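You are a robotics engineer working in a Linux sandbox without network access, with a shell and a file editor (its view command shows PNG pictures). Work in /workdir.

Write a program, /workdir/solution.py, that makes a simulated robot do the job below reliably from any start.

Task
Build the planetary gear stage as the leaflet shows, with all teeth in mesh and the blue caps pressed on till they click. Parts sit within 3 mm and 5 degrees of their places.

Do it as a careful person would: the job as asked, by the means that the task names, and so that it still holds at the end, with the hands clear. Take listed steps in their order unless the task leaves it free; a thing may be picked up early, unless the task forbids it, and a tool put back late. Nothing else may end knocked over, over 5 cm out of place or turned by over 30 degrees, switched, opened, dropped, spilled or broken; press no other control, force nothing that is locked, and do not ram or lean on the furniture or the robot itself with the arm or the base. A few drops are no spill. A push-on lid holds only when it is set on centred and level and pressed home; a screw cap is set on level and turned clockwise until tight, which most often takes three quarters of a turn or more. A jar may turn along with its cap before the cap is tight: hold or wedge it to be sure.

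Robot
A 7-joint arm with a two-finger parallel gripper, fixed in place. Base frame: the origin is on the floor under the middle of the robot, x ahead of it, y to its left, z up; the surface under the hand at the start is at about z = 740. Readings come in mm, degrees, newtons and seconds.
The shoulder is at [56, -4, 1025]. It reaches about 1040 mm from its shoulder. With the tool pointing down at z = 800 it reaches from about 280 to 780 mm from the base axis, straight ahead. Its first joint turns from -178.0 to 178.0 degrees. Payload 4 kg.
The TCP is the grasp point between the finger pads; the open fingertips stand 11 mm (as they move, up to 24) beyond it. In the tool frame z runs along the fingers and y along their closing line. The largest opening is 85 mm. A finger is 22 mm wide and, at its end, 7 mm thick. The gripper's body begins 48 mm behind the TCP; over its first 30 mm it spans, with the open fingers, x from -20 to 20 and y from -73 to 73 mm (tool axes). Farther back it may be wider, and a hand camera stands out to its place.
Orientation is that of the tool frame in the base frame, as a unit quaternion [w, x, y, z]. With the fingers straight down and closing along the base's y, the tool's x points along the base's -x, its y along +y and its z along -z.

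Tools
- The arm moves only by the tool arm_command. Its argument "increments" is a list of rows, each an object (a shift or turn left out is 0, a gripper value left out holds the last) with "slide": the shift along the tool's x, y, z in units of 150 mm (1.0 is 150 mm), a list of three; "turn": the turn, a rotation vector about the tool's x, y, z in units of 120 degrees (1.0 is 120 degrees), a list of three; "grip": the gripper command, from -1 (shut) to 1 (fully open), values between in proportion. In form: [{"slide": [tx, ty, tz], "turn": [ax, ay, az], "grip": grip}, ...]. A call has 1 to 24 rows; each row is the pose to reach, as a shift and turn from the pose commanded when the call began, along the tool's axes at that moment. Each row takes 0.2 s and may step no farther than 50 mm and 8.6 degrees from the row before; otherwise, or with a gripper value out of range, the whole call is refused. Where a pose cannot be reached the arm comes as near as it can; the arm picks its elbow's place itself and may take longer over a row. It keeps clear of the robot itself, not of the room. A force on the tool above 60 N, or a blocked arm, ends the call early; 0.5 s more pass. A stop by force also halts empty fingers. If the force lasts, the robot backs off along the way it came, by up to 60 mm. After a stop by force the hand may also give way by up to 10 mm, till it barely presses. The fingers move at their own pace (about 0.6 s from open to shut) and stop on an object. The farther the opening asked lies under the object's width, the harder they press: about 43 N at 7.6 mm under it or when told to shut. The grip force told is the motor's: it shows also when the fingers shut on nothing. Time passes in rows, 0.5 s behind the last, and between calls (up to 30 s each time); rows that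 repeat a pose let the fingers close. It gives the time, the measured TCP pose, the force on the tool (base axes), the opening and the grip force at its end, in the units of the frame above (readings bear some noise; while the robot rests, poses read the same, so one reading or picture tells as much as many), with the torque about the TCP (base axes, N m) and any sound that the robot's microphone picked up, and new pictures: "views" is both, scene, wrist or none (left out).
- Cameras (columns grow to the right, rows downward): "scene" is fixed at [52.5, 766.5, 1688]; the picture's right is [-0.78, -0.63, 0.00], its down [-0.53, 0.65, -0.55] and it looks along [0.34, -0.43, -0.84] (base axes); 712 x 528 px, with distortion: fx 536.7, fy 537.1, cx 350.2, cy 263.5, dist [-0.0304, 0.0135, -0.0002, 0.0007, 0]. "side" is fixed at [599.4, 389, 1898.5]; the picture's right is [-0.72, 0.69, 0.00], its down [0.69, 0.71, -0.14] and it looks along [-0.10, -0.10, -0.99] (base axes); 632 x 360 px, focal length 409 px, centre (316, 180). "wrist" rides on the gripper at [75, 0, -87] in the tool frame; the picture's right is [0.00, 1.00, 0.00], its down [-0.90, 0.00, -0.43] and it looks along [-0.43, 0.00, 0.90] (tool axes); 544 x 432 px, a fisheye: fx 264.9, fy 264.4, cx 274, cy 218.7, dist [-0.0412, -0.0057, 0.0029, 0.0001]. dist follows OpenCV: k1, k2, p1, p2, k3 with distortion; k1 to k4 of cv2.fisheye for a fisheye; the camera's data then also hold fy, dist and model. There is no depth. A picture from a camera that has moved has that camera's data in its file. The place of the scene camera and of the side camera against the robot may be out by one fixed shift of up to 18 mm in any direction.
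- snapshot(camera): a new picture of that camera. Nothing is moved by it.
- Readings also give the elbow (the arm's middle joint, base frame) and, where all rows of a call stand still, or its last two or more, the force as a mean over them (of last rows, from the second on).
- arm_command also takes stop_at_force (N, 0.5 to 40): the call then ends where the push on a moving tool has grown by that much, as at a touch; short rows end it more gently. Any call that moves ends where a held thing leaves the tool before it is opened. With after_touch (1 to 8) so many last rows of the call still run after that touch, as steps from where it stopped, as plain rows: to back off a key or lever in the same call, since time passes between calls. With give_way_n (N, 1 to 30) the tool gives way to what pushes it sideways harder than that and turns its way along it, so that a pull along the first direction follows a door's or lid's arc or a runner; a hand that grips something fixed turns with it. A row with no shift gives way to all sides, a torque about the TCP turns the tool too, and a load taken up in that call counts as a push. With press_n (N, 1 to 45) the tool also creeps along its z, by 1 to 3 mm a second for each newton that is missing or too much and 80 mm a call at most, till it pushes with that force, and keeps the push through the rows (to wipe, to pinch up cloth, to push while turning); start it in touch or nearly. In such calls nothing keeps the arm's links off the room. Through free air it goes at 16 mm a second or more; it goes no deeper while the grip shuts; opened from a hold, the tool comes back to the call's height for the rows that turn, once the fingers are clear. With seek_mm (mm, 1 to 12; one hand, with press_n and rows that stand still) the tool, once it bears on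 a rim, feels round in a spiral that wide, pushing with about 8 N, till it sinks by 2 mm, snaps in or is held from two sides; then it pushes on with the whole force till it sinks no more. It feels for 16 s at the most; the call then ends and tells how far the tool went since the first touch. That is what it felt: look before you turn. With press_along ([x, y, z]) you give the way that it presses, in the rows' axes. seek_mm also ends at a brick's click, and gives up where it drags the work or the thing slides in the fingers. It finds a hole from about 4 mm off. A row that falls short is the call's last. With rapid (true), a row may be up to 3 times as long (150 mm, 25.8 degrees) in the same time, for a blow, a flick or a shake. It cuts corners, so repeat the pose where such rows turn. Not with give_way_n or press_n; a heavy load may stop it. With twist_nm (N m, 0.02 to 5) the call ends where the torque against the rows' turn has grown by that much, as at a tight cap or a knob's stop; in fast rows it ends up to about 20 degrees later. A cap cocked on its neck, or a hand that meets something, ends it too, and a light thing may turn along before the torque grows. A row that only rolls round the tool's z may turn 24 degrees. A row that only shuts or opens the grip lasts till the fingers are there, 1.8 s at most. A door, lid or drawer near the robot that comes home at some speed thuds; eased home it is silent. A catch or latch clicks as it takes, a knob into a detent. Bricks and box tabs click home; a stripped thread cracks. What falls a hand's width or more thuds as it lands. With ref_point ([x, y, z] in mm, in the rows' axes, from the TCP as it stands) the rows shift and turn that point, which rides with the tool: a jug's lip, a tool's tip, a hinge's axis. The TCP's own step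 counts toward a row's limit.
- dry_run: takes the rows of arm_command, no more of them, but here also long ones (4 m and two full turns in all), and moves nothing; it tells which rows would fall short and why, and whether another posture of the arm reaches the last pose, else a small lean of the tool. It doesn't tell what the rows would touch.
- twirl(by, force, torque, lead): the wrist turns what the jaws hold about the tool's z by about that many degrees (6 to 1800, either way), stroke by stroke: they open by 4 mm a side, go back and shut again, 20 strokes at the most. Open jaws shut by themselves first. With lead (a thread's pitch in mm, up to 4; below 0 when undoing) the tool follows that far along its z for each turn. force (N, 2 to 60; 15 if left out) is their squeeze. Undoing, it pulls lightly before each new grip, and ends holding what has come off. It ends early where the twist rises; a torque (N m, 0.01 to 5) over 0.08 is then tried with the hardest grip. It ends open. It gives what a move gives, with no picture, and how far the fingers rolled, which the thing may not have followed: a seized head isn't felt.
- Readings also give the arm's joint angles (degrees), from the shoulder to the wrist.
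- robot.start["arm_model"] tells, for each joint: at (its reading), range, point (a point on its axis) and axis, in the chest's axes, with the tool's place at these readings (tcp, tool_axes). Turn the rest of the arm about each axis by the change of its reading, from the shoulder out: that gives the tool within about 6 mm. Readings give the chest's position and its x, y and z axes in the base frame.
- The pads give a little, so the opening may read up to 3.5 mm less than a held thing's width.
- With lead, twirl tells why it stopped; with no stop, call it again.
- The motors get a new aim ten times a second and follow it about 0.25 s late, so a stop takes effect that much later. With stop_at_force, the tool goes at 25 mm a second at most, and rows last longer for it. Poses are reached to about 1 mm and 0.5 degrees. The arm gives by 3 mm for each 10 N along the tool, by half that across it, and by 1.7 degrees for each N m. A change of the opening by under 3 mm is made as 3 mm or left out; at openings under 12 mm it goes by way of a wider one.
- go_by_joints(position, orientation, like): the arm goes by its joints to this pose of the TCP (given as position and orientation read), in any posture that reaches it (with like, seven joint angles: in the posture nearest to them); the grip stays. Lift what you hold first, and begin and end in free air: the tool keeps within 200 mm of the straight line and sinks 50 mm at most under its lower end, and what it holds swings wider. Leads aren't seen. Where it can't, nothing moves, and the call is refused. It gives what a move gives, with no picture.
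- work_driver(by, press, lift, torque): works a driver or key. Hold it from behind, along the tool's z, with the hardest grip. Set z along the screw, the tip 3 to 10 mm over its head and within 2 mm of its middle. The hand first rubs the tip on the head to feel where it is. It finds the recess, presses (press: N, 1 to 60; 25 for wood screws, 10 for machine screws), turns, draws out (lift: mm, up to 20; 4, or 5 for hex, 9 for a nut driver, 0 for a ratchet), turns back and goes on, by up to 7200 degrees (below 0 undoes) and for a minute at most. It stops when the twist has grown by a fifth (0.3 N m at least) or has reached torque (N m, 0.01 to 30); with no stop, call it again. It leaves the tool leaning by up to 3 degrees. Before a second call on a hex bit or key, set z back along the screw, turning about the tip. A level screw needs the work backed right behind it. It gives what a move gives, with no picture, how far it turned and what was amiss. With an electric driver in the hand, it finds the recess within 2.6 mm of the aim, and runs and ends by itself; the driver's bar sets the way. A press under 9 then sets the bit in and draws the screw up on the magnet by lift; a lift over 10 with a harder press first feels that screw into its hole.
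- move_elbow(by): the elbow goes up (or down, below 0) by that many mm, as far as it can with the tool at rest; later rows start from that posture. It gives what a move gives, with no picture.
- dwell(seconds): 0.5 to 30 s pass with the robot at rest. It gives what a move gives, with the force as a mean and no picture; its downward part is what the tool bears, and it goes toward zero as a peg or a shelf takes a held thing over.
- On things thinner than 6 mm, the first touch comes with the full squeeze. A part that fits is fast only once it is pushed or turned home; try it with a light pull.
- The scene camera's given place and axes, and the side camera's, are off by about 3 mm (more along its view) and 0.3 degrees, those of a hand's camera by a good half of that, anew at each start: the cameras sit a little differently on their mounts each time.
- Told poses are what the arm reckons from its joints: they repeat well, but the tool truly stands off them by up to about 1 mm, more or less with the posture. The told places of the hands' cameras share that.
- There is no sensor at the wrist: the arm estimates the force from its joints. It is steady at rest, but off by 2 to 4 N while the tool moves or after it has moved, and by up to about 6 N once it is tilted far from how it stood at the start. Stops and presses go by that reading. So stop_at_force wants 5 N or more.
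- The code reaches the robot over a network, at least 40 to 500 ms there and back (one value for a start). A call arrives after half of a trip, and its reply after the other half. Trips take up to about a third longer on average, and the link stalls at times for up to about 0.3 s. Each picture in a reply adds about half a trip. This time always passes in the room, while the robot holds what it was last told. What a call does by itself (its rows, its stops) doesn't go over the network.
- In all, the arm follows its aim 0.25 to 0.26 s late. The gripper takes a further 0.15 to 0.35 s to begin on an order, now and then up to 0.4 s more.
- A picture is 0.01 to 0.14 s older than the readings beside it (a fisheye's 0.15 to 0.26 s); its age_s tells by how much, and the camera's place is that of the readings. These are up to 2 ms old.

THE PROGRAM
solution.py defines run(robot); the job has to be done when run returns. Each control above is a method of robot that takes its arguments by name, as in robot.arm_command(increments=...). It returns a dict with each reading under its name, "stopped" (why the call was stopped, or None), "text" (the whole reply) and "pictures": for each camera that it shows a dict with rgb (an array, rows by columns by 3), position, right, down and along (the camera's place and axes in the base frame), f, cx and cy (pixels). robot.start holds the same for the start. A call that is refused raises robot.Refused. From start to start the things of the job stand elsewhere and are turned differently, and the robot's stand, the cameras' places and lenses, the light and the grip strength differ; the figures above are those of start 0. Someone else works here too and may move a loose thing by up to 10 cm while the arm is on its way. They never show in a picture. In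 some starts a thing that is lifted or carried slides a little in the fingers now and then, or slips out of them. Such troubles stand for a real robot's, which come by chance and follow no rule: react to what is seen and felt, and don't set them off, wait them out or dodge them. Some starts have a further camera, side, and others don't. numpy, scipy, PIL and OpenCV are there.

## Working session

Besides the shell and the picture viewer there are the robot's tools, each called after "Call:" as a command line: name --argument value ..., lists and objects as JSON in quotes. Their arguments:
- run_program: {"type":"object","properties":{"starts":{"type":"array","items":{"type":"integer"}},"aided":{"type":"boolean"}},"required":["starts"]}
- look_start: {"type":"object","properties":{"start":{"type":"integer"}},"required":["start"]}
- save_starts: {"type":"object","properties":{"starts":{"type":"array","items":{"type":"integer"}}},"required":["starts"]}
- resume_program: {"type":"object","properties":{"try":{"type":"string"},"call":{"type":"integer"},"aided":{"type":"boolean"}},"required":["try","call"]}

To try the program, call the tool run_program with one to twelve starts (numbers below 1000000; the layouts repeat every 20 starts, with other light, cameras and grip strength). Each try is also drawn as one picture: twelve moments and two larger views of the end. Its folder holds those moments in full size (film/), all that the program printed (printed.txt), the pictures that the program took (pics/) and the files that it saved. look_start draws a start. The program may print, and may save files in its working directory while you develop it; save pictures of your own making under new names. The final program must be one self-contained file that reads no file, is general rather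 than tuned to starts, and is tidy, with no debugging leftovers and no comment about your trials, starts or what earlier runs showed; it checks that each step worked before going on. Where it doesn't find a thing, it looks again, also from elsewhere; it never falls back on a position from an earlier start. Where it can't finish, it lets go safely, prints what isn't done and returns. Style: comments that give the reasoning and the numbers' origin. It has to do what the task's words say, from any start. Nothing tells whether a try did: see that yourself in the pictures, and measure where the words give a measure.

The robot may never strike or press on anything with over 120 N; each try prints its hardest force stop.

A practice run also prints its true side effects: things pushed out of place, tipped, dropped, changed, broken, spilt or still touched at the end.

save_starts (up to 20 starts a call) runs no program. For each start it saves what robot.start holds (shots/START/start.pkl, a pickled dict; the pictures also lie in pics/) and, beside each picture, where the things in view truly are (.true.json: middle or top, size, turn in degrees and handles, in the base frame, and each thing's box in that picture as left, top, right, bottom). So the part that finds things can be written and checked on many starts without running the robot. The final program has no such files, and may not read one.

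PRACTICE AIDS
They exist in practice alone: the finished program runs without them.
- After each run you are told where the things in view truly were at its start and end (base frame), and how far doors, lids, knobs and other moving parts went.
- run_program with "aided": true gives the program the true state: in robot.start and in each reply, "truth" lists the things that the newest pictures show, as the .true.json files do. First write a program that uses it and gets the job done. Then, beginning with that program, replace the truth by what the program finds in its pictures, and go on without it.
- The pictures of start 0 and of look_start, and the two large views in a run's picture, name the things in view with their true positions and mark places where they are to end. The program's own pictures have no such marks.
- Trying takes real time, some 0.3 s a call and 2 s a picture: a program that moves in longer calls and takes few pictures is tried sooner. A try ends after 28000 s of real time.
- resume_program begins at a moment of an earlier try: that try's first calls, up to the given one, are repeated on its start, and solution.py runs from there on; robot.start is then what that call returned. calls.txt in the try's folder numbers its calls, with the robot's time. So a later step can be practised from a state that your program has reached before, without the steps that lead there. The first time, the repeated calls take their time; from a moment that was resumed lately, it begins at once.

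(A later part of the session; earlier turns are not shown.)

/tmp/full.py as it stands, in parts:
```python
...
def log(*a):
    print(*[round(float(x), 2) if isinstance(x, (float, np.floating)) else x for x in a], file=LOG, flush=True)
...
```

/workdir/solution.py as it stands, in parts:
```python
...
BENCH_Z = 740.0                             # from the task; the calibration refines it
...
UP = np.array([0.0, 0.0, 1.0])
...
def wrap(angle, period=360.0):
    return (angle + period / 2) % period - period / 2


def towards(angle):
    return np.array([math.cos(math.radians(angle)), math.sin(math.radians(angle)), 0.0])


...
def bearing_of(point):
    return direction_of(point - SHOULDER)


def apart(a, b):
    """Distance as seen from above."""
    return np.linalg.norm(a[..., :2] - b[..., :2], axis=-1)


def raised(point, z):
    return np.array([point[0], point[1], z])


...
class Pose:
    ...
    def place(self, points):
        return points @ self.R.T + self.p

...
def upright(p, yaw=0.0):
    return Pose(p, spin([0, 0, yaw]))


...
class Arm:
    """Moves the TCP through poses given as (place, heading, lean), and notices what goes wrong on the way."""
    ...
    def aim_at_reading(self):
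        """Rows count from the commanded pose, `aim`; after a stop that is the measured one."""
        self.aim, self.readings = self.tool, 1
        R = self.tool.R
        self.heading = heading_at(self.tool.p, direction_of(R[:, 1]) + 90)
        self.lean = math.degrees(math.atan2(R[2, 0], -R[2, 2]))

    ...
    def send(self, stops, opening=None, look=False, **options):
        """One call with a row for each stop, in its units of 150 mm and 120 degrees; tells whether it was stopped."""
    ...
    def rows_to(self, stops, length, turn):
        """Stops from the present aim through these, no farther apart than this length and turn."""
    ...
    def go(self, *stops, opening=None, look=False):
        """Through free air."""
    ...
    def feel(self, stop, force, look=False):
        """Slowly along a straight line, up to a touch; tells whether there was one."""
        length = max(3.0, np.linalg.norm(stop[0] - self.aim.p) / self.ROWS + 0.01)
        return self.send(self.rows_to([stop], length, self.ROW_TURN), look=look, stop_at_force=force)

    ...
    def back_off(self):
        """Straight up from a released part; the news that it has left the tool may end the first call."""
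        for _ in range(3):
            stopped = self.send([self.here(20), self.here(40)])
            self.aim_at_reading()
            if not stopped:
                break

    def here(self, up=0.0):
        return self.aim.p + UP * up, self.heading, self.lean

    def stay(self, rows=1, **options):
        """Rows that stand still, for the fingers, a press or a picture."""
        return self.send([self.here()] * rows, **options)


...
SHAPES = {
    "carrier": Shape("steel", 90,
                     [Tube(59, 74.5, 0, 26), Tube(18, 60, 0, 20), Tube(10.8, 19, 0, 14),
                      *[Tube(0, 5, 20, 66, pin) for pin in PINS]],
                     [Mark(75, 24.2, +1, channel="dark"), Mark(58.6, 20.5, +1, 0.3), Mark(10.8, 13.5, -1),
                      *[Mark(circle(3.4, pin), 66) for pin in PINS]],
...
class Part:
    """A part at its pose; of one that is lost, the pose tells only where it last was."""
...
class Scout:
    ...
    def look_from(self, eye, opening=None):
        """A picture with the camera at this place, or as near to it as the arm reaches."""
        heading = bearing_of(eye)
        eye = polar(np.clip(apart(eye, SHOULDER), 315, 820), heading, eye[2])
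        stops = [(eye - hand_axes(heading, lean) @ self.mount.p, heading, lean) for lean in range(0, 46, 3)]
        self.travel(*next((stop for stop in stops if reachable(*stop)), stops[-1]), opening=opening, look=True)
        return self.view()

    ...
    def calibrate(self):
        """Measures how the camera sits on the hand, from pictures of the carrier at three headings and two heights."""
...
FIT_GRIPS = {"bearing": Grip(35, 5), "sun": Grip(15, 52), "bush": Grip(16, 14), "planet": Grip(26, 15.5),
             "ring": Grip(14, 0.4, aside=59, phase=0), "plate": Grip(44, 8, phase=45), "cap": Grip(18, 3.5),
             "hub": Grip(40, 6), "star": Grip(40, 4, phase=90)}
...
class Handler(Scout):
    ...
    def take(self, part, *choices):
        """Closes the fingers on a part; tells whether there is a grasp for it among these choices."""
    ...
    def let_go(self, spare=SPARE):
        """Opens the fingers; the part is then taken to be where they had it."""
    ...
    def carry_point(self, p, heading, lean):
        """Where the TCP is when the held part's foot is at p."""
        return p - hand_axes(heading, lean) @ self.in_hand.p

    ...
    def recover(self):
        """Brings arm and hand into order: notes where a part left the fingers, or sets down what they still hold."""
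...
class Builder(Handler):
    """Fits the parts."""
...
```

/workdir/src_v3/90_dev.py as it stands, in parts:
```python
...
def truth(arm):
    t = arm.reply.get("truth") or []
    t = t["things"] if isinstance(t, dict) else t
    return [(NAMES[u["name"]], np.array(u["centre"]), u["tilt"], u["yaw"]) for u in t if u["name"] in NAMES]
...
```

```bash
cd /workdir && head -12 runs/046_start336/calls.txt; ls runs/046_start336/pics/*wrist.png | head -8; ls runs/046_start336/pics/*wrist.png | tail -3; tail -6 runs/046_start336/calls.txt
```

```text
1 7.9 s go_by_joints
2 9.7 s arm_command
3 12.8 s arm_command
4 15.8 s arm_command
5 19.2 s arm_command
6 22.6 s arm_command
7 25.6 s arm_command
8 28.6 s arm_command
9 31.5 s arm_command
10 35.0 s arm_command
11 69.4 s arm_command
12 72.3 s arm_command
runs/046_start336/pics/000_wrist.png
runs/046_start336/pics/003_wrist.png
runs/046_start336/pics/004_wrist.png
runs/046_start336/pics/005_wrist.png
runs/046_start336/pics/007_wrist.png
runs/046_start336/pics/008_wrist.png
runs/046_start336/pics/010_wrist.png
runs/046_start336/pics/011_wrist.png
runs/046_start336/pics/476_wrist.png
runs/046_start336/pics/480_wrist.png
runs/046_start336/pics/487_wrist.png
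430 1261.7 s arm_command
431 1263.3 s arm_command
432 1264.5 s arm_command
433 1265.5 s arm_command
434 1266.7 s arm_command
435 1275.1 s arm_command
```

```bash
cd /workdir && awk 'NR>1{printf "%s:%.1f ", $1, $2-p} {p=$2}' runs/046_start336/calls.txt | cut -d' ' -f160-262
```

```text
161:1.4 162:2.0 163:1.2 164:5.3 165:2.4 166:3.4 167:2.2 168:3.8 169:1.6 170:1.4 171:1.4 172:0.9 173:1.3 174:8.3 175:1.4 176:5.2 177:2.4 178:1.2 179:2.6 180:1.2 181:5.1 182:1.4 183:0.8 184:2.0 185:2.4 186:2.2 187:2.3 188:2.6 189:32.3 190:1.9 191:1.6 192:2.2 193:2.3 194:2.6 195:32.4 196:3.5 197:1.0 198:1.2 199:5.0 200:6.1 201:1.4 202:0.9 203:2.8 204:2.5 205:2.2 206:2.3 207:2.4 208:33.4 209:3.4 210:1.2 211:5.1 212:8.7 213:4.3 214:1.3 215:1.0 216:3.5 217:4.4 218:2.3 219:1.2 220:2.5 221:1.2 222:5.0 223:1.8 224:2.8 225:2.9 226:3.1 227:1.5 228:0.9 229:1.9 230:2.3 231:1.9 232:1.6 233:2.2 234:2.4 235:2.5 236:32.8 237:3.9 238:1.2 239:4.8 240:1.5 241:0.8 242:2.8 243:2.1 244:1.6 245:1.7 246:2.1 247:2.3 248:2.7 249:33.0 250:3.6 251:2.0 252:5.7 253:7.4 254:4.3 255:1.2 256:1.0 257:2.9 258:4.0 259:2.3 260:1.2 261:2.5 262:1.2 263:5.2
```

```bash
cd /workdir && cat > probe_ring.py <<'EOF'

real_grasp_point = grasp_point
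DEEPER = [0.0]
def grasp_point(part, pose, grasp):
    return real_grasp_point(part, pose, grasp) - UP * DEEPER[0]
class Shim:
    def __init__(self, robot, start):
        self.robot, self.start = robot, start
    def __getattr__(self, name):
        return getattr(self.robot, name)
def ring_truth(arm):
    return next(u for u in truth(arm) if u[0] == 'ring')
def real_run(robot):
    arm = Arm(robot)
    log("start", arm.tool.p, arm.heading, arm.lean, arm.opening, robot.start["gripper_force"], robot.start["force"])
    home = arm.here()
    arm.stay(look=True)
    t = ring_truth(arm); log("ring", t, "phase", wrap(arm.heading - t[3], 360 / 44) / (360 / 44))
    arm.send(arm.rows_to([arm.here(30)], 13, 2))
    for _ in range(4):
        arm.stay(3, look=True); log(" hold", arm.reply["clock"], arm.opening, arm.reply["gripper_force"], ring_truth(arm)[1:])
    arm.aim_at_reading(); arm.feel((home[0] + UP, arm.heading, arm.lean), 10)
    arm.stay(opening=24); arm.back_off(); arm.go(arm.here(130), opening=85, look=True)
    b = Builder(Shim(robot, arm.reply)); arm = b.arm
    seen = truth(arm)
    b.bench.parts = [Part(k, upright(c - SHAPES[k].middle, yaw)) for k, c, tilt, yaw in seen if k != 'ring']
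    carrier = next(p for p in b.bench.parts if p.kind == 'carrier')
    carrier.pose.p[2] = BENCH_Z
    b.stack = [carrier] + [p for p in b.bench.parts if p is not carrier and apart(p.pose.p, carrier.pose.p) < 50]
    b.bench.mat += 1; b.bench.seen += 1
    t = ring_truth(arm); ring = Part('ring', upright(raised(t[1], BENCH_Z), t[3])); b.bench.parts.append(ring)
    b.stack = b.stack[:1]
    b.calibrate()
    home = ring.pose.p.copy()
    for deeper, pace in TRIALS:
        w = f = z = None; start = arm.here(); t0 = arm.reply["clock"]
        try:
            b.recover()
            if ring.lost:
                b.look_from(raised(ring.pose.p, b.LOOK_Z + 50), opening=85)
                t = ring_truth(arm); ring.pose = upright(raised(t[1], b.carrier.pose.p[2]), t[3]); ring.lost = False
            b.failed_grasps.clear(); DEEPER[0] = deeper
            b.take(ring, [FIT_GRIPS['ring']], [0], [0], 50)
            w, f, z, push = arm.opening, arm.reply["gripper_force"], b.in_hand.p[2], arm.reply["force"][2]
            start = arm.here(); arm.pace = pace; t0 = arm.reply["clock"]
            over = (b.carry_point(home + UP * 40, arm.heading, 0), arm.heading, 0)
            arm.go(arm.here(40), over, (over[0] - 50 * towards(bearing_of(home)), arm.heading + 15, 0), over)
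            w2 = arm.opening
            arm.stay(20, look=True)
            t = ring_truth(arm)
            log("TRIAL", deeper, pace, "w", w, w2, arm.opening, "f", f, "push", push, "z", z, "sunk", (arm.tool @ b.in_hand).place(ring.shape.middle)[2] - t[1][2], "tilt", t[2], "t", arm.reply["clock"] - t0)
            arm.feel(arm.here(-42), 6)
            b.let_go()
            ring.pose = upright(raised(ring.pose.p, b.carrier.pose.p[2]), ring.pose.yaw)
        except Mishap as m:
            log("TRIAL", deeper, pace, "w", w, "f", f, "z", z, "SLIP", m, arm.tool.p - start[0], "t", arm.reply["clock"] - t0)
TRIALS = [(0, 0.3), (1.5, 0.3)] * 5
EOF
cat src/*.py probe_ring.py > solution.py && python3 -m py_compile solution.py && echo ok
```

```text
ok
```

Call:
resume_program --try "046_start336" --call 180 --aided true

```text
start 336: the program ran to its end; ended at 784 s after 127 calls; force stops 0; side effects: none; picture: runs/048_start336/film.png
truly, at the start (base frame, mm): planet carrier middle [597.0, 220.0, 773.0], turned -36.0 degrees; sealed bearing middle [743.0, 9.0, 745.0], turned 96.0 degrees; sealed bearing middle [462.0, 39.0, 745.0], turned -167.0 degrees; sun gear middle [498.0, 91.0, 778.0], turned -58.0 degrees; bronze planet bush middle [414.0, 107.0, 755.0], turned -82.0 degrees; planet gear middle [265.0, 314.0, 752.0], turned -12.0 degrees; bronze planet bush middle [536.0, 42.0, 755.0], turned -149.0 degrees; planet gear middle [470.0, 156.0, 752.0], turned 50.0 degrees; bronze planet bush middle [744.0, -96.0, 755.0], turned -171.0 degrees; planet gear middle [273.0, 434.0, 752.0], turned -158.0 degrees; bronze planet bush middle [572.0, -61.0, 755.0], turned 132.0 degrees; planet gear middle [348.0, 477.0, 752.0], turned 99.0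 degrees; ring gear middle [437.0, 363.0, 748.0], turned 123.0 degrees; carrier plate middle [342.0, 241.0, 749.0], turned 158.0 degrees; coupling hub middle [651.0, -92.0, 754.0], turned 39.0 degrees; red coupling star middle [880.0, -52.0, 746.0], turned 108.0 degrees
truly, at the end (base frame, mm): planet carrier middle [597.0, 220.0, 773.0], turned -36.0 degrees; sealed bearing middle [743.0, 9.0, 745.0], turned 96.0 degrees; sealed bearing middle [597.0, 220.0, 759.0], turned 168.0 degrees; sun gear middle [597.0, 220.0, 792.0], turned -67.0 degrees; bronze planet bush middle [617.0, 249.0, 775.0], turned -46.0 degrees; planet gear middle [618.0, 249.0, 778.0], turned -12.0 degrees; bronze planet bush middle [625.0, 200.0, 775.0], turned 170.0 degrees; planet gear middle [625.0, 200.0, 778.0], turned -14.0 degrees; bronze planet bush middle [576.0, 192.0, 775.0], turned 70.0 degrees; planet gear middle [576.0, 192.0, 778.0], turned 9.0 degrees; bronze planet bush middle [569.0, 241.0, 775.0], turned -81.0 degrees; planet gear middle [569.0, 241.0, 778.0], turned -169.0 degrees; ring gear middle [436.0, 361.0, 748.0], turned 115.0 degrees; carrier plate middle [342.0, 241.0, 749.0], turned 158.0 degrees; coupling hub middle [651.0, -92.0, 754.0], turned 39.0 degrees; red coupling star middle [880.0, -52.0, 746.0], turned 108.0 degrees
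```

```bash
cd /workdir && cp final_a.py solution.py; cat runs/048_start336/printed.txt; grep "^start\|^ring\|^ hold\|TRIAL\|calib" runs/048_start336/log.txt | cut -c1-200
```

```text
start [473.4 315.9 764.6] 37.45 0.04 14.0 24.0 [-0.4, 0.7, 1.5]
ring ('ring', array([437., 363., 748.]), 0, 123.0) phase -0.46
 hold 477.7 14.0 23.8 (array([437., 363., 776.]), 1, 124.0)
 hold 479.4 14.0 24.1 (array([437., 363., 776.]), 1, 124.0)
 hold 481.1 14.0 23.6 (array([437., 363., 776.]), 1, 124.0)
 hold 482.7 14.0 23.5 (array([437., 363., 776.]), 1, 124.0)
calib 0.75 [-3.15 -1.63] [ 73.11  -1.41 -87.13] [-0.09  0.14  0.08] [596.87 219.82 740.14] -35.85
TRIAL 0 0.3 w 14.0 13.6 13.6 f 23.5 push 1.4 z 25.23 sunk 7.27 tilt 5 t 9.5
TRIAL 1.5 0.3 w 14.0 14.0 14.0 f 19.6 push 5.0 z 24.43 sunk 1.75 tilt 2 t 9.5
TRIAL 0 0.3 w 14.0 14.0 14.0 f 24.1 push 1.6 z 24.94 sunk 0.86 tilt 1 t 9.4
TRIAL 1.5 0.3 w 14.0 14.0 14.0 f 23.7 push 4.3 z 24.45 sunk 1.8 tilt 1 t 9.5
TRIAL 0 0.3 w 14.0 14.0 14.0 f 24.1 push 0.6 z 24.29 sunk 1.86 tilt 1 t 9.4
TRIAL 1.5 0.3 w 14.0 14.0 14.0 f 23.9 push 5.5 z 24.42 sunk 1.37 tilt 2 t 9.5
TRIAL 0 0.3 w 14.0 14.0 14.0 f 24.0 push 3.0 z 24.98 sunk 1.67 tilt 1 t 9.4
TRIAL 1.5 0.3 w 14.0 14.0 14.0 f 23.7 push 6.7 z 24.17 sunk 2.32 tilt 1 t 9.6
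TRIAL 0 0.3 w 14.0 14.0 14.0 f 23.5 push 3.1 z 24.71 sunk 0.84 tilt 1 t 9.4
TRIAL 1.5 0.3 w 14.0 15.2 15.2 f 23.7 push 4.4 z 24.66 sunk 21.64 tilt 16 t 9.6
```

```bash
cd /workdir && cmp solution.py runs/047_start539/solution.py && cmp solution.py runs/045_start203/solution.py && python3 -m py_compile solution.py && echo "identical to the tested file"; grep -c "DEV\|truth\|open(\|pickle" solution.py; cat runs/04[567]_start*/printed.txt | sort | uniq -c; grep -l slipped runs/04[567]_start*/printed.txt | wc -l; tail -16 solution.py
```

```text
identical to the tested file
0
      2   the bearing is not where it was
      4   the bush is not where it was
      1   the cap is not where it was
     25   the part slipped
      1   the planet is not where it was
      1   the ring has slid in the fingers
     20 The gear stage is built.
10


def run(robot):
    builder, left = Builder(robot), list(STEPS)
    try:
        builder.persist(builder.prepare)
        while left:
            builder.persist(lambda: builder.advance(left[0]))
            left.pop(0)
        print("The gear stage is built.")
    except GiveUp as reason:
        print(f"Stopped because {reason}. Not fitted: {', '.join(step.kind for step in left)}.")
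    try:
        builder.persist(builder.withdraw)
    except GiveUp as reason:
        print(f"The hand could not be brought clear: {reason}.")
```

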